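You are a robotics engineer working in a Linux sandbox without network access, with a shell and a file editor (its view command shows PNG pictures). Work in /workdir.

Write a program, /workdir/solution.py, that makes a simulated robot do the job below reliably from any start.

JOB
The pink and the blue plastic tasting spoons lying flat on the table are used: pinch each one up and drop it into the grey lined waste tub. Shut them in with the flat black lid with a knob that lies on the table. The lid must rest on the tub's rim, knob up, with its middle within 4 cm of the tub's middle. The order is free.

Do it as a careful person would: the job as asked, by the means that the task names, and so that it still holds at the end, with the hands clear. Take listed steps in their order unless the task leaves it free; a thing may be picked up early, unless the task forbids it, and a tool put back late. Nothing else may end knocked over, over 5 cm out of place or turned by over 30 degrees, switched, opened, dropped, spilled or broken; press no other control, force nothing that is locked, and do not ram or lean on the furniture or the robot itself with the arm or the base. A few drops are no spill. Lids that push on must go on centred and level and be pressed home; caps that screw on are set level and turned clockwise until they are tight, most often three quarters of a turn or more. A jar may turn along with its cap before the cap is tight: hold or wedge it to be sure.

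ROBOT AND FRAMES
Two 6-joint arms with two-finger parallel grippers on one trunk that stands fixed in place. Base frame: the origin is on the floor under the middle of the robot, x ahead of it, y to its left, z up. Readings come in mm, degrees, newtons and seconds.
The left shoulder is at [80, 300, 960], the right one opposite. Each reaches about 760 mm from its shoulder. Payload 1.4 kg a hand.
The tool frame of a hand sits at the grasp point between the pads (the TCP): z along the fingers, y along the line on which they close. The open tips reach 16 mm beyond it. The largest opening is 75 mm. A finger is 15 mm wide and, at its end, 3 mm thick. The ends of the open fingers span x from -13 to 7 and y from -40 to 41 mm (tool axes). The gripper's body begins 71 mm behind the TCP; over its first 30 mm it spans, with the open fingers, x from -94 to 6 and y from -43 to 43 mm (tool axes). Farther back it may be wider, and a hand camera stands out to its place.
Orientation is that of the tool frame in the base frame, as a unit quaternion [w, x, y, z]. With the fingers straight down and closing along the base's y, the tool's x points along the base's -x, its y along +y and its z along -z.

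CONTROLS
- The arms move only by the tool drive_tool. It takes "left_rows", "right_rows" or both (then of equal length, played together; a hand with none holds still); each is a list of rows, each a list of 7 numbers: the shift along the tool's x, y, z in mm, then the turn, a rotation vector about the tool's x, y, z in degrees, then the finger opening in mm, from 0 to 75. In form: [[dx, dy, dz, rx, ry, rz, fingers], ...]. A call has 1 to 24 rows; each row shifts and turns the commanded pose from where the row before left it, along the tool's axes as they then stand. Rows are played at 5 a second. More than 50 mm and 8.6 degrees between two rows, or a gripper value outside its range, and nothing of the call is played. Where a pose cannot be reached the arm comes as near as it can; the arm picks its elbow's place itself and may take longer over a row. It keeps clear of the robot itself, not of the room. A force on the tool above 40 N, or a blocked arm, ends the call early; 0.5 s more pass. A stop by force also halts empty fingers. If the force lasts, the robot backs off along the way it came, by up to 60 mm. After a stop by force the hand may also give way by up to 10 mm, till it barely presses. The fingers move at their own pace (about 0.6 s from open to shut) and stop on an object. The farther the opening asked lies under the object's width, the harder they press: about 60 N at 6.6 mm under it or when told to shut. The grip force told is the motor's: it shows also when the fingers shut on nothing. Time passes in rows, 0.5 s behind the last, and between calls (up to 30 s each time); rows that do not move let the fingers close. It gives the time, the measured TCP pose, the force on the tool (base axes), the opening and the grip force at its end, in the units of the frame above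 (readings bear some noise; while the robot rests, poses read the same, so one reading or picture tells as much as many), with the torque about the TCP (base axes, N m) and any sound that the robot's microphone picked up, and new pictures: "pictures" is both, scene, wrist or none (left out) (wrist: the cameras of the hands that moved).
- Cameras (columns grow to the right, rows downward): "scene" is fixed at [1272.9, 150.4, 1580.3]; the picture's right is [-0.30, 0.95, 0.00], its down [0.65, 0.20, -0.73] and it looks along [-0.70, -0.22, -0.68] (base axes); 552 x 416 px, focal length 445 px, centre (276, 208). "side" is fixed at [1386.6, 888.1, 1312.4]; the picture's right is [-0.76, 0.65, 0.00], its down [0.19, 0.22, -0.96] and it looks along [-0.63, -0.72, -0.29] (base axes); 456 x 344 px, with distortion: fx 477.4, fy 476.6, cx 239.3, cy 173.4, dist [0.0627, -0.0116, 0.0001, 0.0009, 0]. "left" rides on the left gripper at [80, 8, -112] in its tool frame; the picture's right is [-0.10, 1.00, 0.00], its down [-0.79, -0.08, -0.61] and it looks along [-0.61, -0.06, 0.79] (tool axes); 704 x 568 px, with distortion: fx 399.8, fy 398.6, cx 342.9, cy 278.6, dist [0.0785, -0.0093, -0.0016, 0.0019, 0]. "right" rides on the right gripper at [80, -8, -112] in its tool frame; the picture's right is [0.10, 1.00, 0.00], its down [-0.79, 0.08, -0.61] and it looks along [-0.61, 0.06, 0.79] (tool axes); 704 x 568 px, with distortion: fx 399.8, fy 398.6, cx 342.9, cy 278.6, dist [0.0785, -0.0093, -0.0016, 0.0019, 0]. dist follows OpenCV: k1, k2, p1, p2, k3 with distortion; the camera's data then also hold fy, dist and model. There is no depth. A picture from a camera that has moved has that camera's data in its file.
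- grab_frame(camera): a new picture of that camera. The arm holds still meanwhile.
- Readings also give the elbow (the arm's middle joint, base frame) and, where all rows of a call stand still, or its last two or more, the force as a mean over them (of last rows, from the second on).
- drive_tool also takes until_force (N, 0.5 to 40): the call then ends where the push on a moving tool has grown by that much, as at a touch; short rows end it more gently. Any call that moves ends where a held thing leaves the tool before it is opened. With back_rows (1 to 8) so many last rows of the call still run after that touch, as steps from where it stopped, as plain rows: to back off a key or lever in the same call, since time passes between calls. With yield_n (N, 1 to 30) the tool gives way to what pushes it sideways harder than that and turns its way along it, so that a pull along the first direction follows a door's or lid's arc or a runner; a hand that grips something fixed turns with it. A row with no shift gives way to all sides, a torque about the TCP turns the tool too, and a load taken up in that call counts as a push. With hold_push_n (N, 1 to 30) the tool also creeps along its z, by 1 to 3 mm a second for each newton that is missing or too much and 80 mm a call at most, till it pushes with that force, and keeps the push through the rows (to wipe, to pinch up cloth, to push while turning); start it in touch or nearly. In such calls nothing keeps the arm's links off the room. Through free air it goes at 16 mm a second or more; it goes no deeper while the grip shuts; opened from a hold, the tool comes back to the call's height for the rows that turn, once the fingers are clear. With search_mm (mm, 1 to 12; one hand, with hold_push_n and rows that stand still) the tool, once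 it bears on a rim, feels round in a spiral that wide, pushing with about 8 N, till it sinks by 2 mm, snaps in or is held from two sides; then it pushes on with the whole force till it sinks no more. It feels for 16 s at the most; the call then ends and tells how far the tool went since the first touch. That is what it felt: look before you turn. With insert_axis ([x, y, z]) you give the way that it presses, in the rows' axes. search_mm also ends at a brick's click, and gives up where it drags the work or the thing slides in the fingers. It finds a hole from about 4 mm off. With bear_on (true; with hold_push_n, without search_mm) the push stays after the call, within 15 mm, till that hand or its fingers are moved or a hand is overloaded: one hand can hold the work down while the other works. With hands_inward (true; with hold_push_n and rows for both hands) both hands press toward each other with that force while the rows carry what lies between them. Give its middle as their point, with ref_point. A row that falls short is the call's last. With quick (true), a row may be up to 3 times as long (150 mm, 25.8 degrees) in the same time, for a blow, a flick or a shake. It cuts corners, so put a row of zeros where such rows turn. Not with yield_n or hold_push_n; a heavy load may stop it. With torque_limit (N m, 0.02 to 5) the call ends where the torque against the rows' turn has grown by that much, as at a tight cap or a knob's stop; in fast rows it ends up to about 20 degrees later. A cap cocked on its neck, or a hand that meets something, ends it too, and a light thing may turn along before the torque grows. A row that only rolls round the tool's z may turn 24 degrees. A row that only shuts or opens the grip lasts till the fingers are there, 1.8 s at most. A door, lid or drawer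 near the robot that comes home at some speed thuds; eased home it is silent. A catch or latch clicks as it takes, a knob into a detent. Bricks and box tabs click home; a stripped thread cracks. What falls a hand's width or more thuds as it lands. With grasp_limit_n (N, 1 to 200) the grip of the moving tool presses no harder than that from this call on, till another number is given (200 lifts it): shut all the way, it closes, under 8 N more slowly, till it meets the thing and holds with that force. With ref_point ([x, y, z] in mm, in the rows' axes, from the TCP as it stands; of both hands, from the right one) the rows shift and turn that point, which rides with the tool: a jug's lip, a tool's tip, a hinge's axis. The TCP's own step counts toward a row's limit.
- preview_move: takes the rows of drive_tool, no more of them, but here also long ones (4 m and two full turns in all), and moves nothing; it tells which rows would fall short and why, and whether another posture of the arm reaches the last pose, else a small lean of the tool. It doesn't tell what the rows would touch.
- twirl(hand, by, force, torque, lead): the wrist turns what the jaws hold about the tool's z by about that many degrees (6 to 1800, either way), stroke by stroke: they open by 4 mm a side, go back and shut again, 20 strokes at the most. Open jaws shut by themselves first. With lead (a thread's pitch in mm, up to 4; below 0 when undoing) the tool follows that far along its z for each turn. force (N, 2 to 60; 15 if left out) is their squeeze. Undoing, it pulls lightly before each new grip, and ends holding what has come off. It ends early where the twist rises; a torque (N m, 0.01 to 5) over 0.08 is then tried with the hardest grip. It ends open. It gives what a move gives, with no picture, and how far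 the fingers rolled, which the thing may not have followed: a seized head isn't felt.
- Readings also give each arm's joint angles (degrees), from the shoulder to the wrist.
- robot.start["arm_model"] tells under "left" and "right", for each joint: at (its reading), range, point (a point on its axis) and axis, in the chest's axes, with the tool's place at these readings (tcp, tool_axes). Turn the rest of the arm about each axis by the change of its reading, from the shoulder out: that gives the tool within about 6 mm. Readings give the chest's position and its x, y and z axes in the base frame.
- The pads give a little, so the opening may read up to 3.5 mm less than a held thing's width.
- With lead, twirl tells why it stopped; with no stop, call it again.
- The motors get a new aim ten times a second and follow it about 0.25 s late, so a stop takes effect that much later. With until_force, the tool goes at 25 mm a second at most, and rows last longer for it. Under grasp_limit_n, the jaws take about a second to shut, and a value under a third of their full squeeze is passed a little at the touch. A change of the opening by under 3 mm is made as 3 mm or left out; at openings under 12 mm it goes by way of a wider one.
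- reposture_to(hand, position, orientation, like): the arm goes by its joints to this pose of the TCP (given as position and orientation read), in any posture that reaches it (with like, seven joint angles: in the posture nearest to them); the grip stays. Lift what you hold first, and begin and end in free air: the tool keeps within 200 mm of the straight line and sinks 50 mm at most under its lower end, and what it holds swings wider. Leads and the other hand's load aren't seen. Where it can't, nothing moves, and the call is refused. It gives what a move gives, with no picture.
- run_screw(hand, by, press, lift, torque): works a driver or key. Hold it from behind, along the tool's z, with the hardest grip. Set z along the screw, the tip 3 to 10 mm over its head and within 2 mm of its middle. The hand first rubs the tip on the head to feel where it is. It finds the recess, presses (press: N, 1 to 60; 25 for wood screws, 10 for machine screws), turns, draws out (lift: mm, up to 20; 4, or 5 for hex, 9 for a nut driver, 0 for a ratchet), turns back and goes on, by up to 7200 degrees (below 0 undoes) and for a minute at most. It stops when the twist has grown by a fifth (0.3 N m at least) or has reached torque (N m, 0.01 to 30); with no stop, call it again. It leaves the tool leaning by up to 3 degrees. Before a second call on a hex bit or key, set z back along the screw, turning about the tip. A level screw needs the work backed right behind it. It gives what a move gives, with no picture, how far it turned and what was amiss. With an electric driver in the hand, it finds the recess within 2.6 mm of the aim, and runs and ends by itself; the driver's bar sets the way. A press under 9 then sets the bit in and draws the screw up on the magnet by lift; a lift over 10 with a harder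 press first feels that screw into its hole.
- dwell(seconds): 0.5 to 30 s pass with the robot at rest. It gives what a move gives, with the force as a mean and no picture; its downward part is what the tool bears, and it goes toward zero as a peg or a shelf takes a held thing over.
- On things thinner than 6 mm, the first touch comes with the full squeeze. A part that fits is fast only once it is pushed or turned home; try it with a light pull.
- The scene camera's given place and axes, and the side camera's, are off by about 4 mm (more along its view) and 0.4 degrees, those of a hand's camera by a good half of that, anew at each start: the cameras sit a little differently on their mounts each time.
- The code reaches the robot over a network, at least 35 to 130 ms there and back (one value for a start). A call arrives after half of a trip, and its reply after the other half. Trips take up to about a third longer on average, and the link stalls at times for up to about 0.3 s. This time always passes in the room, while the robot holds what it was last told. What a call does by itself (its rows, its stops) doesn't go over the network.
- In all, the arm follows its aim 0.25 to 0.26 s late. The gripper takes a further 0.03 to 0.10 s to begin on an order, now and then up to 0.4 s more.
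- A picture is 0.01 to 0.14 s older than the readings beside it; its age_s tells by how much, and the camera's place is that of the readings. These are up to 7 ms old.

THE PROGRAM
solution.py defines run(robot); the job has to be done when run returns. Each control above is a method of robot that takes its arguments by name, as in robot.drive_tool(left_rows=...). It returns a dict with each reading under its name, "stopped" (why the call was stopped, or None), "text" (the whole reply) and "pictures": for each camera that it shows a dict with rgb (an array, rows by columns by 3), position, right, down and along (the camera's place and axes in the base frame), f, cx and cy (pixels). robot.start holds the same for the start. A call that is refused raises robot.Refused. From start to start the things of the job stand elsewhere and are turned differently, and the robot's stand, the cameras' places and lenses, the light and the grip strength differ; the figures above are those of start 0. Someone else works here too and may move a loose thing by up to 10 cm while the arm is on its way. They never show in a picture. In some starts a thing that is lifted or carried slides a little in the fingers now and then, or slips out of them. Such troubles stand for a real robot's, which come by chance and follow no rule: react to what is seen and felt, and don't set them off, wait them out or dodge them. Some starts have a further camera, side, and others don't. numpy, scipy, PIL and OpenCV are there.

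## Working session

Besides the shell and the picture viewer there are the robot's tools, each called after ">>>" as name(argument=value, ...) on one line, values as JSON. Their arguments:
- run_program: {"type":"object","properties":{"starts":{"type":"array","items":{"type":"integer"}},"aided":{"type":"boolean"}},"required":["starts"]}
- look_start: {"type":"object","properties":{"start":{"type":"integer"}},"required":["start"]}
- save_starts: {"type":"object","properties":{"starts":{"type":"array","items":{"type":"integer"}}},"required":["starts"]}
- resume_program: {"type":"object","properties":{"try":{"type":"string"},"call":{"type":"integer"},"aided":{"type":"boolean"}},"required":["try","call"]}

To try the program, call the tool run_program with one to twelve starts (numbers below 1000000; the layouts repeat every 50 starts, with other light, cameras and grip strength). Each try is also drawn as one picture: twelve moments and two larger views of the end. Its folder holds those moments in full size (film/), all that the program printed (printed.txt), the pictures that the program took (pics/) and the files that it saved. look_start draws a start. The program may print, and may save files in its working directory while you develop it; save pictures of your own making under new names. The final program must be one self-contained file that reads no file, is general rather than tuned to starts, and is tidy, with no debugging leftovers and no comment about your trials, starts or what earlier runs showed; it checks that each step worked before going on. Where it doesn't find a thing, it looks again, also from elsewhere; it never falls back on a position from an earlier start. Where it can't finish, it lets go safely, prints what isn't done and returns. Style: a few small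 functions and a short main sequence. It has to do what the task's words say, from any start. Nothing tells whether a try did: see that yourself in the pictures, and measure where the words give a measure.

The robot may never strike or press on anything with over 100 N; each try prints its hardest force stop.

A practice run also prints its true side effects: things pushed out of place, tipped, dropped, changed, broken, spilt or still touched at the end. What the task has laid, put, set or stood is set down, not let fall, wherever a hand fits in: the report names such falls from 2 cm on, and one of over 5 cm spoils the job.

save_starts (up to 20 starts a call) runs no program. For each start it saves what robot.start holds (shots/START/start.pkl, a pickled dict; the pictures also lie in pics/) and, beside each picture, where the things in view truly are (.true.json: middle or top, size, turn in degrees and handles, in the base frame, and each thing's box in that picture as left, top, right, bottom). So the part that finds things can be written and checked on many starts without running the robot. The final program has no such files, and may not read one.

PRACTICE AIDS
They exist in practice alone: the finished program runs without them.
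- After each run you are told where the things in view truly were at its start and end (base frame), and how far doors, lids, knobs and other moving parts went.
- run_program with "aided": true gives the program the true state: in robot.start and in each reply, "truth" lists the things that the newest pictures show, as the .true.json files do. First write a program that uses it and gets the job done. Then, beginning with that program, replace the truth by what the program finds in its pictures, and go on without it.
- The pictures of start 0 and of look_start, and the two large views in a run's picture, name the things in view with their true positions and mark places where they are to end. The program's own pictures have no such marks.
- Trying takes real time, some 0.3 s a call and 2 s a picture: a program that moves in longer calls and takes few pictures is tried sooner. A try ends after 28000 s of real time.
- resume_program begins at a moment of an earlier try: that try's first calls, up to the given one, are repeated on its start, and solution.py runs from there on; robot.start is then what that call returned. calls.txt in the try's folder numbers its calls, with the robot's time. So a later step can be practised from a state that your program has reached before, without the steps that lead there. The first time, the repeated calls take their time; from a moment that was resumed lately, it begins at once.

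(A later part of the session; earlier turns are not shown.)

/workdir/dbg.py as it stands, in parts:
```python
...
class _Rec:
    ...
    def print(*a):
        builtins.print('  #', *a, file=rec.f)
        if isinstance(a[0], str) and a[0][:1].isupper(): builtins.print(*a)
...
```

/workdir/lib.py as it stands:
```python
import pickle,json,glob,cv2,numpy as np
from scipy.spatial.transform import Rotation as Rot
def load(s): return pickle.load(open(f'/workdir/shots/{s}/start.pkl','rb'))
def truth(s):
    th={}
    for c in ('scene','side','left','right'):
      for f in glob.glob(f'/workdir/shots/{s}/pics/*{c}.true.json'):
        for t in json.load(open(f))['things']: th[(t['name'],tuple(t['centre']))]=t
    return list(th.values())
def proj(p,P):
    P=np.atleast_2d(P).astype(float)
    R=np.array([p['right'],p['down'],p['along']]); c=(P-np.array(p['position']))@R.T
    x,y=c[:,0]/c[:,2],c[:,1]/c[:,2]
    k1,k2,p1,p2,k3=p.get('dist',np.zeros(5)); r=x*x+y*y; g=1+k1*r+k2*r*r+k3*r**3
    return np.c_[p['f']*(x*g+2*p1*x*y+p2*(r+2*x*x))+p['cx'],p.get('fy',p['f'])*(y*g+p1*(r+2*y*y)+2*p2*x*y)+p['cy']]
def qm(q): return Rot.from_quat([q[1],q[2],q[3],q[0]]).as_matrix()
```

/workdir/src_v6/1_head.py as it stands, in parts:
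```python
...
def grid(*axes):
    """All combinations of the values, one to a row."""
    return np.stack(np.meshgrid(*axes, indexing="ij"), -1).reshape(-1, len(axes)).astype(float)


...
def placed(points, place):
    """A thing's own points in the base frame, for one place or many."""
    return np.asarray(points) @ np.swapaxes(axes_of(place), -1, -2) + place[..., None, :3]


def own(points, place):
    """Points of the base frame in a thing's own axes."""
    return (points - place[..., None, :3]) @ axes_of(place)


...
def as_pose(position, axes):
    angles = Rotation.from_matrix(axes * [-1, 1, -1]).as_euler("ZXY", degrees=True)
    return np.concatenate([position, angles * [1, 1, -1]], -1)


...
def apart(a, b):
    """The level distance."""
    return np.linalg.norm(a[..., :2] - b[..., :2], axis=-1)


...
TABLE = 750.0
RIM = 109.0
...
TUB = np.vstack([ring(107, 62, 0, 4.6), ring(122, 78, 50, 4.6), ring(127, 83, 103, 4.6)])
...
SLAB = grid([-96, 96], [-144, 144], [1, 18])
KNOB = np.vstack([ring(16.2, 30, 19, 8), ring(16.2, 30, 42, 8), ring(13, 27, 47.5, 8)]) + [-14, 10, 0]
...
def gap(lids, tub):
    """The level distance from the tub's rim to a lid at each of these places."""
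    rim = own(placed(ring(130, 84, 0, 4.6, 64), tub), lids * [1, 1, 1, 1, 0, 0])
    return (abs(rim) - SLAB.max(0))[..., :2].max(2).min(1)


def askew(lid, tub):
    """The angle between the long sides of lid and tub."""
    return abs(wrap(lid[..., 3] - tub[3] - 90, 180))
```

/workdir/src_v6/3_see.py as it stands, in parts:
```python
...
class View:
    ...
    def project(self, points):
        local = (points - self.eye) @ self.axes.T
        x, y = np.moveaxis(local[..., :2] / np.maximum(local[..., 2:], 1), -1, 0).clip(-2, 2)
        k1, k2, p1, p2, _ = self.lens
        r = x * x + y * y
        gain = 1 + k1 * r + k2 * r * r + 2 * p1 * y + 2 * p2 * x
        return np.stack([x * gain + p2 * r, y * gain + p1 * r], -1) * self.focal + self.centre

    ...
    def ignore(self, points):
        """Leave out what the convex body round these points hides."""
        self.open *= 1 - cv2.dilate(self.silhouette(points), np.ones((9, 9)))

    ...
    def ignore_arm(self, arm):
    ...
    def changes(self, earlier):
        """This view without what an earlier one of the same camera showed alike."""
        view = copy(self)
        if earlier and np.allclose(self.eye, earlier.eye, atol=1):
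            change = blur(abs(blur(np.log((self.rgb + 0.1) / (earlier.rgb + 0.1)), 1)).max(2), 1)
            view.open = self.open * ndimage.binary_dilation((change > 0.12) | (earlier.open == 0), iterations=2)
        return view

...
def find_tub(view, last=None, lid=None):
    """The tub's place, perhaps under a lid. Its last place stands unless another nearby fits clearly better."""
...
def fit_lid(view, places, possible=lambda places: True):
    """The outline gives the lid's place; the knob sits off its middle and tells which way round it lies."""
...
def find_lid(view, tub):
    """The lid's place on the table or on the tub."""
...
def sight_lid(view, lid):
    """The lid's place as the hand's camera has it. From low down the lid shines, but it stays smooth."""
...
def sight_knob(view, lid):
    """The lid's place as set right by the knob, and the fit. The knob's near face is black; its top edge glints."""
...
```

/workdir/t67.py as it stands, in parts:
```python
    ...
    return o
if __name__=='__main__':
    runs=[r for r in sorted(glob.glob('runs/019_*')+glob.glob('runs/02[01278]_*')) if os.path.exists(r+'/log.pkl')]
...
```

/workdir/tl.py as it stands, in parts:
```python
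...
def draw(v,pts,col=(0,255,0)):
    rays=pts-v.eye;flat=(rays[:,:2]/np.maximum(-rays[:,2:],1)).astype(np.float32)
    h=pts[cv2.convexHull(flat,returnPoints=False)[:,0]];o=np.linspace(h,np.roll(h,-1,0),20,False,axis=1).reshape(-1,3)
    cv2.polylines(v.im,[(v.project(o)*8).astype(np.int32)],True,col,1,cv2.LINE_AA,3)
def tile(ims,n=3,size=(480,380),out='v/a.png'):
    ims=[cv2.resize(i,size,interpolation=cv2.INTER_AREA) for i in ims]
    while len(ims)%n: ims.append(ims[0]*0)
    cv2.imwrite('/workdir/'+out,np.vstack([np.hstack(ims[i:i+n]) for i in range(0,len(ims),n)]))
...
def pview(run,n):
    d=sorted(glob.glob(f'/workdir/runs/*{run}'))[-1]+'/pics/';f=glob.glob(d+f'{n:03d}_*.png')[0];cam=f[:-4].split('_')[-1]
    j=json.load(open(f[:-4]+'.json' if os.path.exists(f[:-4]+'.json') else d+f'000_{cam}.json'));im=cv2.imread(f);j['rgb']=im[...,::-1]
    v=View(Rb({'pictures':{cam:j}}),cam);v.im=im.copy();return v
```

>>> run_program(starts=[630279,348041,380552,550076,706023,247468,194888,942874,289366,342978,812269,617993])

```text
start 630279: the program ran to its end; ended at 332 s after 210 calls; force stops 0; side effects: none; picture: runs/032_start630279/film.png
truly, at the start (base frame, mm): tasting spoon middle [296.0, 189.0, 752.0], turned 145.0 degrees; lined waste tub middle [483.0, -2.0, 810.0], turned 45.0 degrees; tasting spoon middle [457.0, 379.0, 752.0], turned 30.0 degrees; chocolate hopper lid middle [664.0, -196.0, 774.0], turned 48.0 degrees; blue striped paper cup middle [293.0, 421.0, 786.0], turned 105.0 degrees; pink striped paper cup middle [223.0, 491.0, 786.0], turned 55.0 degrees; tasting spoon middle [362.0, 567.0, 752.0], turned -40.0 degrees; small white ice cream cup middle [718.0, 484.0, 804.0], turned -100.0 degrees; green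 striped paper cup middle [230.0, 640.0, 786.0], turned -155.0 degrees
truly, at the end (base frame, mm): lined waste tub middle [483.0, -2.0, 810.0], turned 45.0 degrees; chocolate hopper lid middle [472.0, -11.0, 883.0], turned 140.0 degrees; green striped paper cup middle [230.0, 640.0, 786.0], turned -155.0 degrees; pink striped paper cup middle [223.0, 491.0, 786.0], turned 55.0 degrees; tasting spoon middle [362.0, 567.0, 752.0], turned -40.0 degrees; blue striped paper cup middle [293.0, 421.0, 786.0], turned 105.0 degrees; paper cup middle [152.0, 562.0, 786.0], turned 5.0 degrees; paper cup middle [163.0, 714.0, 786.0], turned 155.0 degrees; paper cup middle [85.0, 636.0, 786.0], turned -45.0 degrees; serving tray middle [322.0, 817.0, 758.0], turned -43.0 degrees
truly, parts that move: kitchen scale tare button slides from 0 (shut) to 2 (open) mm: -0 at the start, -0 to -0 on the way, -0 at the end
Trouble: the knob is not where it was seen
Trouble: the knob is not where it was seen
Done: both spoons are in the tub and the lid is on it.

start 348041: the program ran to its end; ended at 260 s after 166 calls; force stops 0; side effects: none; picture: runs/032_start348041/film.png
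truly, at the start (base frame, mm): tasting spoon middle [328.0, 38.0, 752.0], turned -169.0 degrees; lined waste tub middle [511.0, -34.0, 810.0], turned 45.0 degrees; tasting spoon middle [465.0, 260.0, 752.0], turned 177.0 degrees; chocolate hopper lid middle [742.0, -319.0, 774.0], turned 73.0 degrees; blue striped paper cup middle [364.0, 350.0, 786.0], turned 105.0 degrees; pink striped paper cup middle [293.0, 421.0, 786.0], turned 55.0 degrees; tasting spoon middle [433.0, 496.0, 752.0], turned -40.0 degrees; paper cup middle [223.0, 491.0, 786.0], turned 5.0 degrees; green striped paper cup middle [301.0, 569.0, 786.0], turned -155.0 degrees; small white ice cream cup middle [788.0, 414.0, 804.0], turned -100.0 degrees
truly, at the end (base frame, mm): tasting spoon middle [496.0, -107.0, 756.0], turned -157.0 degrees; lined waste tub middle [511.0, -34.0, 810.0], turned 45.0 degrees; tasting spoon middle [551.0, -48.0, 756.0], turned -156.0 degrees; chocolate hopper lid middle [513.0, -44.0, 884.0], turned 137.0 degrees; green striped paper cup middle [301.0, 569.0, 786.0], turned -155.0 degrees; paper cup middle [223.0, 491.0, 786.0], turned 5.0 degrees; pink striped paper cup middle [293.0, 421.0, 786.0], turned 55.0 degrees; tasting spoon middle [433.0, 496.0, 752.0], turned -40.0 degrees; blue striped paper cup middle [364.0, 350.0, 786.0], turned 105.0 degrees
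truly, parts that move: kitchen scale tare button slides from 0 (shut) to 2 (open) mm: -0 at the start, -0 to -0 on the way, -0 at the end
Done: both spoons are in the tub and the lid is on it.

start 380552: the program ran to its end; ended at 303 s after 182 calls; force stops 0; side effects: none; picture: runs/032_start380552/film.png
truly, at the start (base frame, mm): tasting spoon middle [369.0, 267.0, 752.0], turned 84.0 degrees; lined waste tub middle [426.0, 18.0, 810.0], turned 0.0 degrees; tasting spoon middle [634.0, 84.0, 752.0], turned 176.0 degrees; chocolate hopper lid middle [460.0, -351.0, 774.0], turned -128.0 degrees; blue striped paper cup middle [605.0, 390.0, 786.0], turned 60.0 degrees; pink striped paper cup middle [605.0, 490.0, 786.0], turned 10.0 degrees; data lead plug middle [678.0, -315.0, 753.0], turned -165.0 degrees; sundae bowl middle [390.0, -620.0, 773.0], turned -90.0 degrees; paper cup middle [605.0, 590.0, 786.0], turned -40.0 degrees; data lead plug middle [706.0, -502.0, 753.0], turned -140.0 degrees; tasting spoon middle [757.0, 445.0, 752.0], turned -85.0 degrees; green striped paper cup middle [715.0, 590.0, 786.0], turned 160.0 degrees; kitchen scale middle [650.0, -640.0, 759.0], turned -90.0 degrees; kitchen scale tare button middle [564.0, -695.0, 769.0], slid to -0.0 (shut 0.0, open 2.0)
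truly, at the end (base frame, mm): tasting spoon middle [440.0, 24.0, 769.0], turned 177.0 degrees; lined waste tub middle [426.0, 18.0, 810.0], turned 0.0 degrees; tasting spoon middle [407.0, -6.0, 756.0], turned 146.0 degrees; chocolate hopper lid middle [431.0, 21.0, 884.0], turned -91.0 degrees; sundae bowl middle [390.0, -620.0, 773.0], turned -90.0 degrees; sundae bowl middle [390.0, -755.0, 773.0], turned -90.0 degrees; kitchen scale tare button middle [564.0, -695.0, 769.0], slid to -0.0 (shut 0.0, open 2.0); pink striped paper cup middle [605.0, 490.0, 786.0], turned 10.0 degrees; blue striped paper cup middle [605.0, 390.0, 786.0], turned 60.0 degrees; kitchen scale middle [650.0, -640.0, 759.0], turned -90.0 degrees; dial middle [580.0, -820.0, 798.0], turned to 0.0 degrees (shut 0.0, open 355.0); kitchen timer middle [580.0, -820.0, 767.0], turned -90.0 degrees; measuring jug middle [420.0, -960.0, 822.0], turned -70.0 degrees
truly, parts that move: kitchen scale tare button slides from 0 (shut) to 2 (open) mm: -0 at the start, -0 to -0 on the way, -0 at the end; dial turns from 0 (shut) to 355 (open) degrees: 0 at the start, 0 to 0 on the way, 0 at the end
Trouble: the pink spoon is not where it was seen
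Done: both spoons are in the tub and the lid is on it.

start 550076: the program ran to its end; ended at 230 s after 133 calls; force stops 0; side effects: none; picture: runs/032_start550076/film.png
truly, at the start (base frame, mm): tasting spoon middle [482.0, 296.0, 752.0], turned -54.0 degrees; lined waste tub middle [483.0, 100.0, 810.0], turned 0.0 degrees; tasting spoon middle [596.0, 343.0, 752.0], turned -26.0 degrees; chocolate hopper lid middle [536.0, -239.0, 774.0], turned -169.0 degrees; sundae bowl middle [440.0, -570.0, 773.0], turned -90.0 degrees; blue striped paper cup middle [655.0, 440.0, 786.0], turned 60.0 degrees; data lead plug middle [728.0, -265.0, 753.0], turned -165.0 degrees; pink striped paper cup middle [655.0, 540.0, 786.0], turned 10.0 degrees; data lead plug middle [756.0, -452.0, 753.0], turned -140.0 degrees; sundae bowl middle [440.0, -705.0, 773.0], turned -90.0 degrees; kitchen scale middle [700.0, -590.0, 759.0], turned -90.0 degrees; paper cup middle [655.0, 640.0, 786.0], turned -40.0 degrees
truly, at the end (base frame, mm): tasting spoon middle [485.0, 73.0, 756.0], turned 141.0 degrees; lined waste tub middle [483.0, 100.0, 810.0], turned 0.0 degrees; tasting spoon middle [469.0, 107.0, 765.0], turned -16.0 degrees; chocolate hopper lid middle [482.0, 111.0, 884.0], turned -91.0 degrees; sundae bowl middle [440.0, -570.0, 773.0], turned -90.0 degrees; sundae bowl middle [440.0, -705.0, 773.0], turned -90.0 degrees; pink striped paper cup middle [655.0, 540.0, 786.0], turned 10.0 degrees; paper cup middle [655.0, 640.0, 786.0], turned -40.0 degrees; blue striped paper cup middle [655.0, 440.0, 786.0], turned 60.0 degrees; measuring jug middle [470.0, -910.0, 822.0], turned -70.0 degrees; dial middle [630.0, -770.0, 798.0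], turned to 0.0 degrees (shut 0.0, open 355.0); kitchen timer middle [630.0, -770.0, 767.0], turned -90.0 degrees; paper cup middle [660.0, 740.0, 786.0], turned -90.0 degrees; kitchen scale middle [700.0, -590.0, 759.0], turned -90.0 degrees
truly, parts that move: kitchen scale tare button slides from 0 (shut) to 2 (open) mm: -0 at the start, -0 to -0 on the way, -0 at the end; dial turns from 0 (shut) to 355 (open) degrees: 0 at the start, 0 to 0 on the way, 0 at the end
Done: both spoons are in the tub and the lid is on it.

start 706023: the program ran to its end; ended at 217 s after 133 calls; force stops 0; side effects: none; picture: runs/032_start706023/film.png
truly, at the start (base frame, mm): tasting spoon middle [310.0, 209.0, 752.0], turned 72.0 degrees; lined waste tub middle [473.0, 10.0, 810.0], turned 45.0 degrees; tasting spoon middle [409.0, 268.0, 752.0], turned -85.0 degrees; chocolate hopper lid middle [637.0, -210.0, 774.0], turned -98.0 degrees; blue striped paper cup middle [258.0, 385.0, 786.0], turned 105.0 degrees; tasting spoon middle [327.0, 532.0, 752.0], turned -40.0 degrees; pink striped paper cup middle [187.0, 456.0, 786.0], turned 55.0 degrees; small white ice cream cup middle [682.0, 449.0, 804.0], turned -100.0 degrees; paper cup middle [117.0, 527.0, 786.0], turned 5.0 degrees; green striped paper cup middle [194.0, 605.0, 786.0], turned -155.0 degrees
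truly, at the end (base frame, mm): lined waste tub middle [473.0, 10.0, 810.0], turned 45.0 degrees; tasting spoon middle [466.0, 4.0, 758.0], turned -19.0 degrees; chocolate hopper lid middle [476.0, 5.0, 884.0], turned -44.0 degrees; tasting spoon middle [327.0, 532.0, 752.0], turned -40.0 degrees; green striped paper cup middle [194.0, 605.0, 786.0], turned -155.0 degrees; pink striped paper cup middle [187.0, 456.0, 786.0], turned 55.0 degrees; blue striped paper cup middle [258.0, 385.0, 786.0], turned 105.0 degrees; paper cup middle [117.0, 527.0, 786.0], turned 5.0 degrees; paper cup middle [127.0, 679.0, 786.0], turned 155.0 degrees; serving tray middle [286.0, 781.0, 758.0], turned -43.0 degrees; paper cup middle [49.0, 601.0, 786.0], turned -45.0 degrees; small white ice cream cup middle [682.0, 449.0, 804.0], turned -100.0 degrees
Done: both spoons are in the tub and the lid is on it.

start 247468: the program ran to its end; ended at 190 s after 116 calls; force stops 0; side effects: none; picture: runs/032_start247468/film.png
truly, at the start (base frame, mm): tasting spoon middle [437.0, 267.0, 752.0], turned -10.0 degrees; lined waste tub middle [418.0, -11.0, 810.0], turned 0.0 degrees; tasting spoon middle [729.0, 184.0, 752.0], turned -43.0 degrees; chocolate hopper lid middle [439.0, -317.0, 774.0], turned 125.0 degrees; blue striped paper cup middle [605.0, 390.0, 786.0], turned 60.0 degrees; pink striped paper cup middle [605.0, 490.0, 786.0], turned 10.0 degrees; data lead plug middle [678.0, -315.0, 753.0], turned -165.0 degrees; sundae bowl middle [390.0, -620.0, 773.0], turned -90.0 degrees; paper cup middle [605.0, 590.0, 786.0], turned -40.0 degrees; data lead plug middle [706.0, -502.0, 753.0], turned -140.0 degrees; tasting spoon middle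 [757.0, 445.0, 752.0], turned -85.0 degrees; green striped paper cup middle [715.0, 590.0, 786.0], turned 160.0 degrees; kitchen scale middle [650.0, -640.0, 759.0], turned -90.0 degrees; kitchen scale tare button middle [564.0, -695.0, 769.0], slid to -0.0 (shut 0.0, open 2.0)
truly, at the end (base frame, mm): tasting spoon middle [392.0, -46.0, 756.0], turned -20.0 degrees; lined waste tub middle [418.0, -11.0, 810.0], turned 0.0 degrees; tasting spoon middle [396.0, 23.0, 756.0], turned 28.0 degrees; chocolate hopper lid middle [406.0, -10.0, 883.0], turned 93.0 degrees; sundae bowl middle [390.0, -620.0, 773.0], turned -90.0 degrees; sundae bowl middle [390.0, -755.0, 773.0], turned -90.0 degrees; kitchen scale tare button middle [564.0, -695.0, 769.0], slid to -0.0 (shut 0.0, open 2.0); paper cup middle [605.0, 590.0, 786.0], turned -40.0 degrees; pink striped paper cup middle [605.0, 490.0, 786.0], turned 10.0 degrees; blue striped paper cup middle [605.0, 390.0, 786.0], turned 60.0 degrees; kitchen scale middle [650.0, -640.0, 759.0], turned -90.0 degrees; dial middle [580.0, -820.0, 798.0], turned to 0.0 degrees (shut 0.0, open 355.0); kitchen timer middle [580.0, -820.0, 767.0], turned -90.0 degrees; green striped paper cup middle [715.0, 590.0, 786.0], turned 160.0 degrees
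truly, parts that move: kitchen scale tare button slides from 0 (shut) to 2 (open) mm: -0 at the start, -0 to -0 on the way, -0 at the end; dial turns from 0 (shut) to 355 (open) degrees: 0 at the start, 0 to 0 on the way, 0 at the end
Done: both spoons are in the tub and the lid is on it.

start 194888: the program ran to its end; ended at 203 s after 126 calls; force stops 0; side effects: none; picture: runs/032_start194888/film.png
truly, at the start (base frame, mm): tasting spoon middle [314.0, 82.0, 752.0], turned 167.0 degrees; lined waste tub middle [561.0, -6.0, 810.0], turned 45.0 degrees; tasting spoon middle [364.0, 229.0, 752.0], turned 88.0 degrees; chocolate hopper lid middle [653.0, -245.0, 774.0], turned 119.0 degrees; blue striped paper cup middle [293.0, 350.0, 786.0], turned 105.0 degrees; tasting spoon middle [362.0, 496.0, 752.0], turned -40.0 degrees; pink striped paper cup middle [223.0, 421.0, 786.0], turned 55.0 degrees; paper cup middle [152.0, 491.0, 786.0], turned 5.0 degrees; small white ice cream cup middle [718.0, 414.0, 804.0], turned -100.0 degrees; paper cup middle [85.0, 566.0, 786.0], turned -45.0 degrees
truly, at the end (base frame, mm): lined waste tub middle [561.0, -6.0, 810.0], turned 45.0 degrees; tasting spoon middle [573.0, -31.0, 761.0], turned -170.0 degrees; chocolate hopper lid middle [560.0, -8.0, 884.0], turned 138.0 degrees; green striped paper cup middle [230.0, 569.0, 786.0], turned -155.0 degrees; tasting spoon middle [362.0, 496.0, 752.0], turned -40.0 degrees; pink striped paper cup middle [223.0, 421.0, 786.0], turned 55.0 degrees; paper cup middle [163.0, 643.0, 786.0], turned 155.0 degrees; paper cup middle [152.0, 491.0, 786.0], turned 5.0 degrees; blue striped paper cup middle [293.0, 350.0, 786.0], turned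 105.0 degrees; serving tray middle [322.0, 746.0, 758.0], turned -43.0 degrees; paper cup middle [85.0, 566.0, 786.0], turned -45.0 degrees; sponge middle [445.0, 912.0, 766.0]
Done: both spoons are in the tub and the lid is on it.

start 942874: the program ran to its end; ended at 276 s after 168 calls; force stops 0; side effects: none; picture: runs/032_start942874/film.png
truly, at the start (base frame, mm): tasting spoon middle [296.0, 64.0, 752.0], turned -40.0 degrees; lined waste tub middle [635.0, 70.0, 810.0], turned 45.0 degrees; tasting spoon middle [455.0, 238.0, 752.0], turned -159.0 degrees; chocolate hopper lid middle [741.0, -284.0, 774.0], turned -81.0 degrees; blue striped paper cup middle [364.0, 350.0, 786.0], turned 105.0 degrees; pink striped paper cup middle [293.0, 421.0, 786.0], turned 55.0 degrees; tasting spoon middle [433.0, 496.0, 752.0], turned -40.0 degrees; paper cup middle [223.0, 491.0, 786.0], turned 5.0 degrees; green striped paper cup middle [301.0, 569.0, 786.0], turned -155.0 degrees; paper cup middle [156.0, 566.0, 786.0], turned -45.0 degrees; small white ice cream cup middle [788.0, 414.0, 804.0], turned -100.0 degrees
truly, at the end (base frame, mm): tasting spoon middle [613.0, 54.0, 756.0], turned -54.0 degrees; lined waste tub middle [635.0, 70.0, 810.0], turned 45.0 degrees; tasting spoon middle [687.0, 58.0, 756.0], turned -132.0 degrees; chocolate hopper lid middle [624.0, 59.0, 883.0], turned -46.0 degrees; green striped paper cup middle [301.0, 569.0, 786.0], turned -155.0 degrees; paper cup middle [223.0, 491.0, 786.0], turned 5.0 degrees; pink striped paper cup middle [293.0, 421.0, 786.0], turned 55.0 degrees; paper cup middle [156.0, 566.0, 786.0], turned -45.0 degrees; tasting spoon middle [433.0, 496.0, 752.0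], turned -40.0 degrees; blue striped paper cup middle [364.0, 350.0, 786.0], turned 105.0 degrees
truly, parts that move: kitchen scale tare button slides from 0 (shut) to 2 (open) mm: -0 at the start, -0 to -0 on the way, -0 at the end
Done: both spoons are in the tub and the lid is on it.

start 289366: the program ran to its end; ended at 200 s after 121 calls; force stops 0; side effects: none; picture: runs/032_start289366/film.png
truly, at the start (base frame, mm): tasting spoon middle [310.0, 239.0, 752.0], turned 94.0 degrees; lined waste tub middle [562.0, -17.0, 810.0], turned 45.0 degrees; tasting spoon middle [425.0, 338.0, 752.0], turned 103.0 degrees; chocolate hopper lid middle [694.0, -250.0, 774.0], turned -75.0 degrees; blue striped paper cup middle [258.0, 385.0, 786.0], turned 105.0 degrees; tasting spoon middle [327.0, 532.0, 752.0], turned -40.0 degrees; pink striped paper cup middle [187.0, 456.0, 786.0], turned 55.0 degrees; small white ice cream cup middle [682.0, 449.0, 804.0], turned -100.0 degrees; paper cup middle [117.0, 527.0, 786.0], turned 5.0 degrees; green striped paper cup middle [194.0, 605.0, 786.0], turned -155.0 degrees
truly, at the end (base frame, mm): tasting spoon middle [556.0, -34.0, 756.0], turned 178.0 degrees; lined waste tub middle [562.0, -17.0, 810.0], turned 45.0 degrees; tasting spoon middle [602.0, -25.0, 760.0], turned -158.0 degrees; chocolate hopper lid middle [560.0, -21.0, 884.0], turned -45.0 degrees; tasting spoon middle [327.0, 532.0, 752.0], turned -40.0 degrees; green striped paper cup middle [194.0, 605.0, 786.0], turned -155.0 degrees; pink striped paper cup middle [187.0, 456.0, 786.0], turned 55.0 degrees; blue striped paper cup middle [258.0, 385.0, 786.0], turned 105.0 degrees; paper cup middle [117.0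, 527.0, 786.0], turned 5.0 degrees; paper cup middle [127.0, 679.0, 786.0], turned 155.0 degrees; serving tray middle [286.0, 781.0, 758.0], turned -43.0 degrees; paper cup middle [49.0, 601.0, 786.0], turned -45.0 degrees; small white ice cream cup middle [682.0, 449.0, 804.0], turned -100.0 degrees; sponge middle [410.0, 948.0, 766.0]
Done: both spoons are in the tub and the lid is on it.

start 342978: the program ran to its end; ended at 327 s after 200 calls; force stops 0; side effects: none; picture: runs/032_start342978/film.png
truly, at the start (base frame, mm): tasting spoon middle [302.0, 54.0, 752.0], turned 117.0 degrees; lined waste tub middle [578.0, 111.0, 810.0], turned 45.0 degrees; tasting spoon middle [466.0, 369.0, 752.0], turned -76.0 degrees; chocolate hopper lid middle [696.0, -197.0, 774.0], turned 32.0 degrees; blue striped paper cup middle [293.0, 421.0, 786.0], turned 105.0 degrees; pink striped paper cup middle [223.0, 491.0, 786.0], turned 55.0 degrees; tasting spoon middle [362.0, 567.0, 752.0], turned -40.0 degrees; paper cup middle [152.0, 562.0, 786.0], turned 5.0 degrees; small white ice cream cup middle [718.0, 484.0, 804.0], turned -100.0 degrees; green striped paper cup middle [230.0, 640.0, 786.0], turned -155.0 degrees
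truly, at the end (base frame, mm): lined waste tub middle [578.0, 111.0, 810.0], turned 45.0 degrees; tasting spoon middle [606.0, 89.0, 759.0], turned -162.0 degrees; chocolate hopper lid middle [586.0, 109.0, 884.0], turned 137.0 degrees; green striped paper cup middle [230.0, 640.0, 786.0], turned -155.0 degrees; pink striped paper cup middle [223.0, 491.0, 786.0], turned 55.0 degrees; tasting spoon middle [362.0, 567.0, 752.0], turned -40.0 degrees; blue striped paper cup middle [293.0, 421.0, 786.0], turned 105.0 degrees; paper cup middle [152.0, 562.0, 786.0], turned 5.0 degrees; paper cup middle [163.0, 714.0, 786.0], turned 155.0 degrees; paper cup middle [85.0, 636.0, 786.0], turned -45.0 degrees; serving tray middle [322.0, 817.0, 758.0], turned -43.0 degrees; small white ice cream cup middle [718.0, 484.0, 804.0], turned -100.0 degrees
Done: both spoons are in the tub and the lid is on it.

start 812269: the program ran to its end; ended at 221 s after 135 calls; force stops 0; side effects: none; picture: runs/032_start812269/film.png
truly, at the start (base frame, mm): tasting spoon middle [307.0, 284.0, 752.0], turned -57.0 degrees; lined waste tub middle [441.0, 17.0, 810.0], turned 45.0 degrees; tasting spoon middle [373.0, 333.0, 752.0], turned 156.0 degrees; chocolate hopper lid middle [706.0, -159.0, 774.0], turned 74.0 degrees; blue striped paper cup middle [293.0, 421.0, 786.0], turned 105.0 degrees; pink striped paper cup middle [223.0, 491.0, 786.0], turned 55.0 degrees; tasting spoon middle [362.0, 567.0, 752.0], turned -40.0 degrees; paper cup middle [152.0, 562.0, 786.0], turned 5.0 degrees; small white ice cream cup middle [718.0, 484.0, 804.0], turned -100.0 degrees; green striped paper cup middle [230.0, 640.0, 786.0], turned -155.0 degrees
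truly, at the end (base frame, mm): tasting spoon middle [442.0, -15.0, 756.0], turned 22.0 degrees; lined waste tub middle [441.0, 17.0, 810.0], turned 45.0 degrees; tasting spoon middle [459.0, 8.0, 761.0], turned -161.0 degrees; chocolate hopper lid middle [444.0, 10.0, 884.0], turned 132.0 degrees; green striped paper cup middle [230.0, 640.0, 786.0], turned -155.0 degrees; pink striped paper cup middle [223.0, 491.0, 786.0], turned 55.0 degrees; tasting spoon middle [362.0, 567.0, 752.0], turned -40.0 degrees; blue striped paper cup middle [293.0, 421.0, 786.0], turned 105.0 degrees; paper cup middle [152.0, 562.0, 786.0], turned 5.0 degrees; paper cup middle [163.0, 714.0, 786.0], turned 155.0 degrees; paper cup middle [85.0, 636.0, 786.0], turned -45.0 degrees; serving tray middle [322.0, 817.0, 758.0], turned -43.0 degrees; small white ice cream cup middle [718.0, 484.0, 804.0], turned -100.0 degrees
Done: both spoons are in the tub and the lid is on it.

start 617993: the program ran to its end; ended at 206 s after 123 calls; force stops 0; side effects: none; picture: runs/032_start617993/film.png
truly, at the start (base frame, mm): tasting spoon middle [381.0, 45.0, 752.0], turned -152.0 degrees; lined waste tub middle [508.0, -7.0, 810.0], turned 45.0 degrees; tasting spoon middle [560.0, 210.0, 752.0], turned -20.0 degrees; chocolate hopper lid middle [619.0, -252.0, 774.0], turned 123.0 degrees; blue striped paper cup middle [293.0, 350.0, 786.0], turned 105.0 degrees; tasting spoon middle [362.0, 496.0, 752.0], turned -40.0 degrees; pink striped paper cup middle [223.0, 421.0, 786.0], turned 55.0 degrees; green striped paper cup middle [230.0, 569.0, 786.0], turned -155.0 degrees; small white ice cream cup middle [718.0, 414.0, 804.0], turned -100.0 degrees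; paper cup middle [85.0, 566.0, 786.0], turned -45.0 degrees; paper cup middle [163.0, 643.0, 786.0], turned 155.0 degrees
truly, at the end (base frame, mm): tasting spoon middle [577.0, 2.0, 757.0], turned 66.0 degrees; lined waste tub middle [508.0, -7.0, 810.0], turned 45.0 degrees; tasting spoon middle [482.0, -44.0, 756.0], turned -43.0 degrees; chocolate hopper lid middle [504.0, -12.0, 884.0], turned 135.0 degrees; green striped paper cup middle [230.0, 569.0, 786.0], turned -155.0 degrees; tasting spoon middle [362.0, 496.0, 752.0], turned -40.0 degrees; pink striped paper cup middle [223.0, 421.0, 786.0], turned 55.0 degrees; paper cup middle [163.0, 643.0, 786.0], turned 155.0 degrees; blue striped paper cup middle [293.0, 350.0, 786.0], turned 105.0 degrees; serving tray middle [322.0, 746.0, 758.0], turned -43.0 degrees; paper cup middle [85.0, 566.0, 786.0], turned -45.0 degrees; sponge middle [445.0, 912.0, 766.0]
Done: both spoons are in the tub and the lid is on it.
```

```bash
cd /workdir && for s in 630279 706023 194888 342978; do echo == $s; ls runs/032_start$s/pics | grep png | sed 's/.png//;s/_scene/s/;s/_left/L/;s/_right/R/;s/_side/d/' | tr '\n' ' '; echo; done
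```

```text
== 630279
000L 000R 000s 000d 012s 013s 014s 015s 019L 021L 044s 050s 051s 052d 055L 057L 060s 061s 062s 066L 068L 093s 099s 100s 101d 103L 106L 108s 109s 110s 111s 116s 117R 119s 120R 156s 157s 162s 163R 165s 166R 167R 186s 204s 205s 209s 210L 212s 213L 214L 220s 221s 225s 226L 228s 229L 230L 236s 237s 
== 706023
000L 000R 000s 000d 012s 013s 014s 015d 016s 021L 024L 047s 053s 054s 055d 058L 060L 063s 064s 065d 066s 072L 075L 099s 106s 107s 108d 109s 110s 111s 114s 115R 118s 119R 120R 136s 155s 156s 
== 194888
000L 000R 000s 000d 011s 012s 013s 014s 018L 020L 044s 052s 053s 054d 056L 059L 061s 062s 063s 069L 072L 095s 101s 102s 103s 104s 105s 108s 109R 112s 113R 114R 132s 149s 150s 
== 342978
000L 000R 000s 000d 011s 012s 013s 014s 019L 022L 047s 053s 054s 055s 056s 057s 062L 065L 088s 094s 095s 096s 097s 098s 099s 103s 104R 106s 107R 142s 143s 146s 147R 150s 151R 152R 168s 190s 191s 194s 195R 198s 199R 200R 214s 229s 230s 
```

```bash
cd /workdir && cat > t68.py <<'E'
from tl import *
def crop(run,n,tub):
    v=pview(f'032_start{run}',n);p=v.project(placed(TUB,np.array([*tub,750,45,0,0.])));c=(p.max(0)+p.min(0))/2;r=int(np.ptp(p,axis=0).max()*.55)
    im=cv2.getRectSubPix(v.im,(2*r,2*r),tuple(map(float,c)));im=cv2.resize(im,(300,300),interpolation=cv2.INTER_CUBIC);cv2.putText(im,f'{run}:{n}',(4,18),0,.6,(0,255,255),2);return im
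tile([crop(630279,n,[483,-2]) for n in (57,106,204,236)]+[crop(706023,n,[473,10]) for n in (60,106,108)]+[crop(194888,n,[561,-6]) for n in (59,101)]+[crop(342978,n,[578,111]) for n in (53,94,190)],4,(300,300))
E
python3 t68.py
```

```text
(no output)
```

View /workdir/v/a.png

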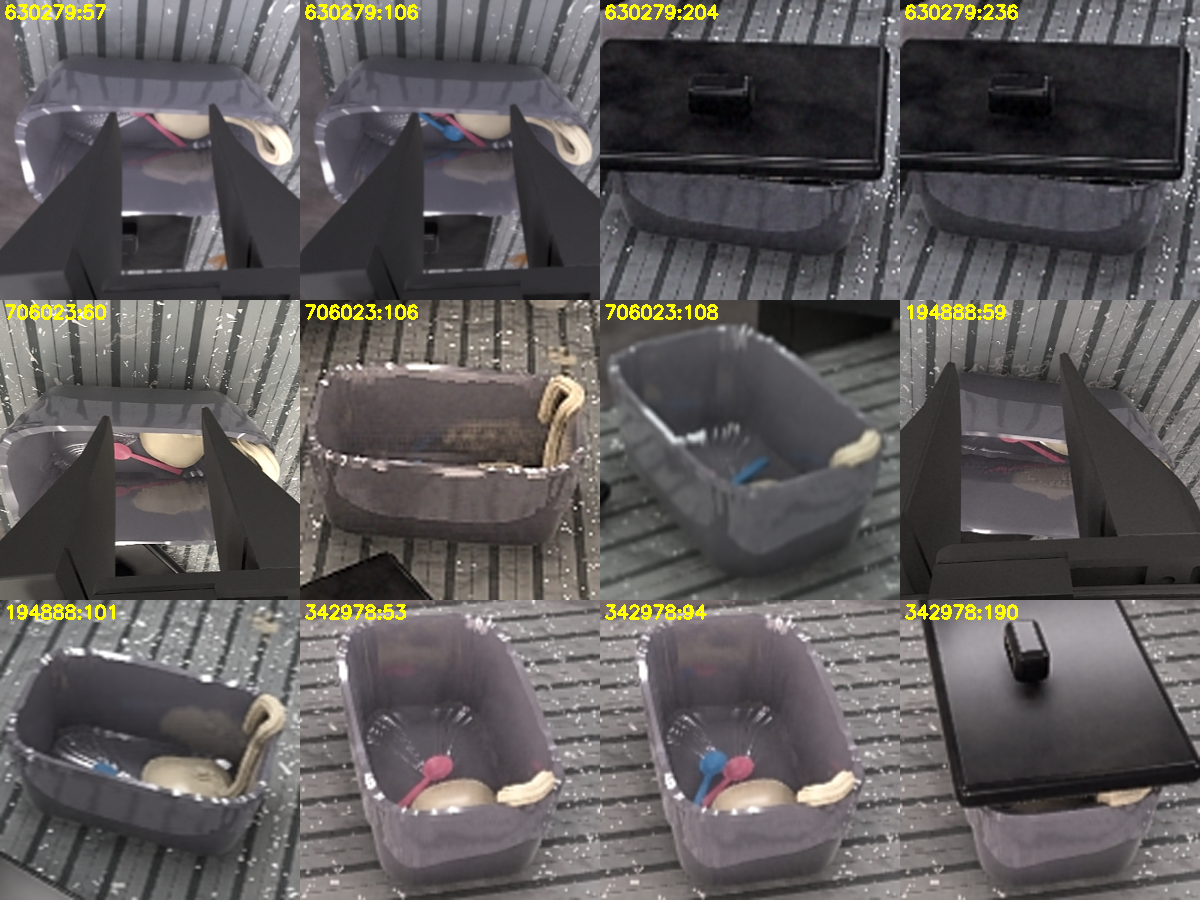

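```bash
cd /workdir && cat > t69.py <<'E'
from tl import *
R='032_start630279'
class Fake:
    def __init__(s,v):
        s.name='left';s.width=75
        A=np.array([[-0.10,1,0],[-0.79,-0.08,-0.61],[-0.61,-0.06,0.79]]);ax=Rotation.from_matrix(v.axes.T@A).as_matrix()
        s.pose=as_pose(v.eye-ax@[80,8,-112],ax)
tub=find_tub(pview(R,12));lid=find_lid(pview(R,108),tub);back=pview(R,110);back.ignore(placed(SLAB*1.1,lid));ims=[]
for a,b,c in ((204,213,214),(220,229,230),(236,0,0)):
    v=pview(R,a);lid=find_lid(v.changes(back),tub);print('LID',lid,apart(lid,tub),askew(lid,tub))
    if not b: break
    draw(v,placed(KNOB,lid));draw(v,placed(SLAB,lid));ims.append(v.im)
    v=pview(R,b);v.ignore_arm(Fake(v));o=sight_lid(v,lid);draw(v,placed(SLAB,o));draw(v,placed(KNOB,o));draw(v,placed(SLAB,lid),(0,0,255));ims.append(v.im)
    v=pview(R,c);v.ignore_arm(Fake(v));s,f=sight_knob(v,o);draw(v,placed(KNOB,s));ims.append(v.im);print(o,s,f,apart(s,o),Fake(v).pose)
tile(ims[:3])
E
python3 t69.py | grep -v "750\. .*\[" 
```

```text
tub [491.  -16.4 750.   45.6   0.    0. ] 0.53 None
lid [414.9 -14.  859.  241.4   0.    0. ] 0.19 [10.2 12.7]
lid [478.4 -20.  859.  139.8   0.    0. ] 0.5 [16.3  7.6]
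LID [368.4  77.  750.  141.1   0.    0. ] 154.19079391695072 5.502216600634853
[369.   69.2 754.4 139.4  -1.1  -1.3] [360.1  53.4 756.  139.4  -1.1  -1.3] 0.224934794202419 18.13995800329152 [351.4  74.  832.3 -39.2  -0.5  40.4]
lid [478.1 -20.1 859.  139.6   0.    0. ] 0.52 [15.3  7.2]
LID [368.6  77.  750.  141.2   0.    0. ] 154.00744408326406 5.59471161515674
[363.8  70.7 745.9 139.7  -0.1   0.3] [363.2  46.7 753.4 139.7  -0.1   0.3] 0.2270983924615195 23.962274566596204 [355.6  71.5 835.  -38.   -0.5  40.1]
lid [478.2 -20.3 859.  139.4   0.    0. ] 0.52 [15.7  7.4]
LID [478.2 -20.3 859.  139.4   0.    0. ] 13.407007670571279 3.750287728727386
```

View /workdir/v/a.png

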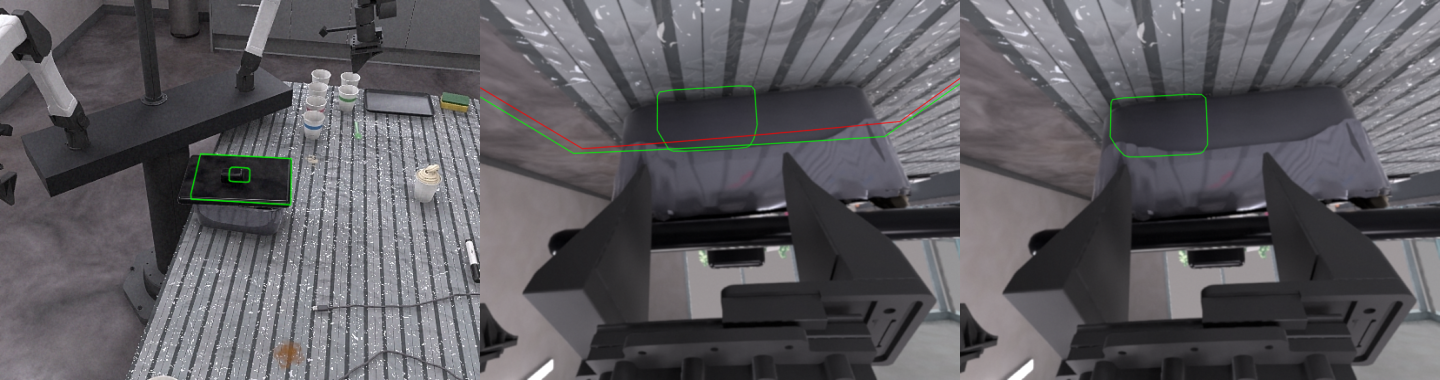

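```bash
cd /workdir && cat > t70.py <<'E'
from tl import *
import multiprocessing as mp,builtins
find_tub.__globals__['print']=lambda *a:None
def three(v,tub):
    on_table = grid(range(300, 920, 25), range(-520, 400, 25), [TABLE], range(0, 180, 12), [0], [0])
    on_tub = grid(range(-108, 109, 18), range(-108, 109, 18), [RIM], range(0, 180, 10), [0], [0]) + tub
    a=fit_lid(v,on_tub,lambda lids:(abs(own(lids[:, :3],tub))<[135,90,np.inf]).all(1));b=fit_lid(v,on_table,lambda lids:gap(lids,tub)>-35)
    v=copy(v);v.open=v.open.copy();v.ignore(placed(TUB,tub));c=fit_lid(v,on_table,lambda lids:gap(lids,tub)>-35)
    return a,b,c
def job(run):
    run=run[5:];N=sorted(int(os.path.basename(f)[:3]) for f in glob.glob(f'runs/{run}/pics/*_scene.png'))
    tub=find_tub(pview(run,N[1]));A=three(pview(run,N[1]),tub);back=pview(run,N[1]);back.ignore(placed(SLAB*1.1,A[1][0]))
    tub=find_tub(pview(run,N[-1]),tub,tub+[0,0,RIM,90,0,0]);B=three(pview(run,N[-1]).changes(back),tub)
    return run,[x[1] for x in A]+[apart(A[1][0],A[2][0])]+[x[1] for x in B]
if __name__=='__main__':
    runs=[r for r in sorted(glob.glob('runs/02[2389]_*')+glob.glob('runs/03[12]_*')) if 'Done' in open(r+'/printed.txt').read()]
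    R=mp.Pool(2).map(job,runs);pickle.dump(R,open('t70.pkl','wb'));A=np.array([r[1] for r in R]);q=[0,3,10,50,90,97,100];np.set_printoptions(precision=2)
    P=builtins.print;P(len(A))
    for n,x in (('table: tub-hyp',A[:,0]),('table: old',A[:,1]),('table: new',A[:,2]),('table: margin',A[:,2]-A[:,0]),('shift',A[:,3]),('tub: tub-hyp',A[:,4]),('tub: old margin',A[:,4]-A[:,5]),('tub: new margin',A[:,4]-A[:,6])): P(n,np.percentile(x,q))
E
timeout 575 python3 t70.py
```

```text
58
table: tub-hyp [0.11 0.12 0.13 0.19 0.3  0.35 0.39]
table: old [0.5  0.53 0.61 0.75 0.85 0.87 0.92]
table: new [0.5  0.52 0.61 0.75 0.85 0.87 0.92]
table: margin [0.26 0.33 0.38 0.53 0.7  0.72 0.74]
shift [ 0.    0.    0.    0.09  0.29  3.65 12.6 ]
tub: tub-hyp [0.4  0.46 0.54 0.67 0.78 0.83 0.88]
tub: old margin [-0.03  0.13  0.17  0.3   0.42  0.49  0.57]
tub: new margin [0.   0.12 0.18 0.31 0.45 0.49 0.5 ]
```

```bash
cd /workdir; grep -n "def find_lid" -A60 src/3_see.py; cat t69.py; cat mk.sh
```

```text
177:def find_lid(view, tub):
178-    """The lid's place on the table or on the tub."""
179-    on_table = grid(range(300, 920, 25), range(-520, 400, 25), [TABLE], range(0, 180, 12), [0], [0])
180-    on_tub = grid(range(-108, 109, 18), range(-108, 109, 18), [RIM], range(0, 180, 10), [0], [0]) + tub
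181-    fits = [fit_lid(view, on_table, lambda lids: gap(lids, tub) > -35),
182-            fit_lid(view, on_tub, lambda lids: (abs(own(lids[:, :3], tub)) < [135, 90, np.inf]).all(1))]
183-    lid, score = max(fits, key=lambda fit: fit[1])
184-    return lid if score > 0.3 else None
185-
186-
187-def lid_stays(view, lid):
188-    """False if another place nearby fits the lid clearly better."""
189-    best, score = fit_lid(view, around(lid, 110))
190-    print("still", lid_score(view)(lid[None], 1) * 100)  # DEBUG
191-    return apart(best, lid) < 25 or score < max(0.3, lid_score(view)(lid[None], 1)[0] + 0.15)
192-
193-
194-def sight_lid(view, lid):
195-    """The lid's place as the hand's camera has it. From low down the lid shines, but it stays smooth."""
196-    grey = blur(view.rgb.mean(2), 1)
197-    rough = cv2.morphologyEx(abs(grey - cv2.medianBlur(grey, 5)), cv2.MORPH_CLOSE, np.ones((11, 11)))
198-    slab = np.clip((0.8 - view.rgb[..., 1]) / 1.3, 0, 0.5) - np.tanh(rough / 0.02)
199-
200-    def score(places, sigma):
201-        return view.edge_fit(view.slopes(slab, sigma + 1), placed(SLAB, places), 20) - view.doubt(places, lid)
202-
203-    spread = np.array([15, 15, 8, 3, 3, 3])
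204-    return search(score, np.random.default_rng(0).normal(lid, spread, (4000, 6)), spread / 3, 12, 15)[0]
205-
206-
207-def sight_knob(view, lid):
208-    """The lid's place as set right by the knob, and the fit. The knob's near face is black; its top edge glints."""
209-    shade = np.log(blur(view.rgb.mean(2), 1) + 0.05)
210-    black = -cv2.morphologyEx(shade, cv2.MORPH_OPEN, np.ones((9, 9)))
211-    glint = np.tanh(blur((shade + black - 0.08).clip(0), 3) / 0.1)
212-    toward = (own(view.eye, lid)[0] - KNOB_MIDDLE)[:2]
213-    nearness = (KNOB[:, :2] * np.sign(toward))[:, np.argmax(abs(toward))]
214-    face = KNOB[nearness > nearness.max() - 6]
215-    edge = face[face[:, 2] > 45] - [0, 0, 1]
216-
217-    def score(places, sigma):
218-        slopes = view.slopes(black, sigma)
219-        fit = 0.7 * view.edge_fit(slopes, placed(face, places), 4, lambda fall: np.tanh(2 * fall))
220-        fit += 0.3 * view.edge_fit(slopes, placed(KNOB, places), 4, lambda fall: np.tanh(5 * abs(fall)))
221-        return fit + 0.4 * sample(glint, view.project(placed(edge, places))).mean(1) - view.doubt(places, lid)
222-
223-    across, ray = np.linspace(-18, 18, 25), placed(face, lid).mean(0) - view.eye
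224-    shifts = grid(across, across, np.linspace(-0.2, 0.2, 11)) @ np.vstack([view.axes[:2], ray])
225-    return search(score, lid + np.c_[shifts, 0 * shifts], [1, 1, 1, 0, 0, 0], 3)
226-
227-
228-def tint(view, colour):
229-    """Above 1 where the picture has the spoon's colour."""
230-    r, g, b = np.moveaxis(blur(view.rgb, 0.6), -1, 0)
231-    excess = np.minimum(r - g, 6 * (b - g) + 0.1) / 0.14 if colour == "pink" else np.minimum(b - r, 3 * (b - g)) / 0.18
232-    return excess / (np.maximum(r, b) + 0.3)
233-
234-
235-def patches(view, colour):
236-    """Masks of the patches of that colour, each cut off at about half its own strength."""
237-    strength = tint(view, colour)
from tl import *
R='032_start630279'
class Fake:
    def __init__(s,v):
        s.name='left';s.width=75
        A=np.array([[-0.10,1,0],[-0.79,-0.08,-0.61],[-0.61,-0.06,0.79]]);ax=Rotation.from_matrix(v.axes.T@A).as_matrix()
        s.pose=as_pose(v.eye-ax@[80,8,-112],ax)
tub=find_tub(pview(R,12));lid=find_lid(pview(R,108),tub);back=pview(R,110);back.ignore(placed(SLAB*1.1,lid));ims=[]
for a,b,c in ((204,213,214),(220,229,230),(236,0,0)):
    v=pview(R,a);lid=find_lid(v.changes(back),tub);print('LID',lid,apart(lid,tub),askew(lid,tub))
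    if not b: break
    draw(v,placed(KNOB,lid));draw(v,placed(SLAB,lid));ims.append(v.im)
    v=pview(R,b);v.ignore_arm(Fake(v));o=sight_lid(v,lid);draw(v,placed(SLAB,o));draw(v,placed(KNOB,o));draw(v,placed(SLAB,lid),(0,0,255));ims.append(v.im)
    v=pview(R,c);v.ignore_arm(Fake(v));s,f=sight_knob(v,o);draw(v,placed(KNOB,s));ims.append(v.im);print(o,s,f,apart(s,o),Fake(v).pose)
tile(ims[:3])
cd /workdir
if [ "$1" = final ]; then cat src/*.py | grep -v '# DEBUG' > solution.py; else cat src/*.py dbg.py > solution.py; fi
python3 -m py_compile solution.py && wc -l solution.py
```

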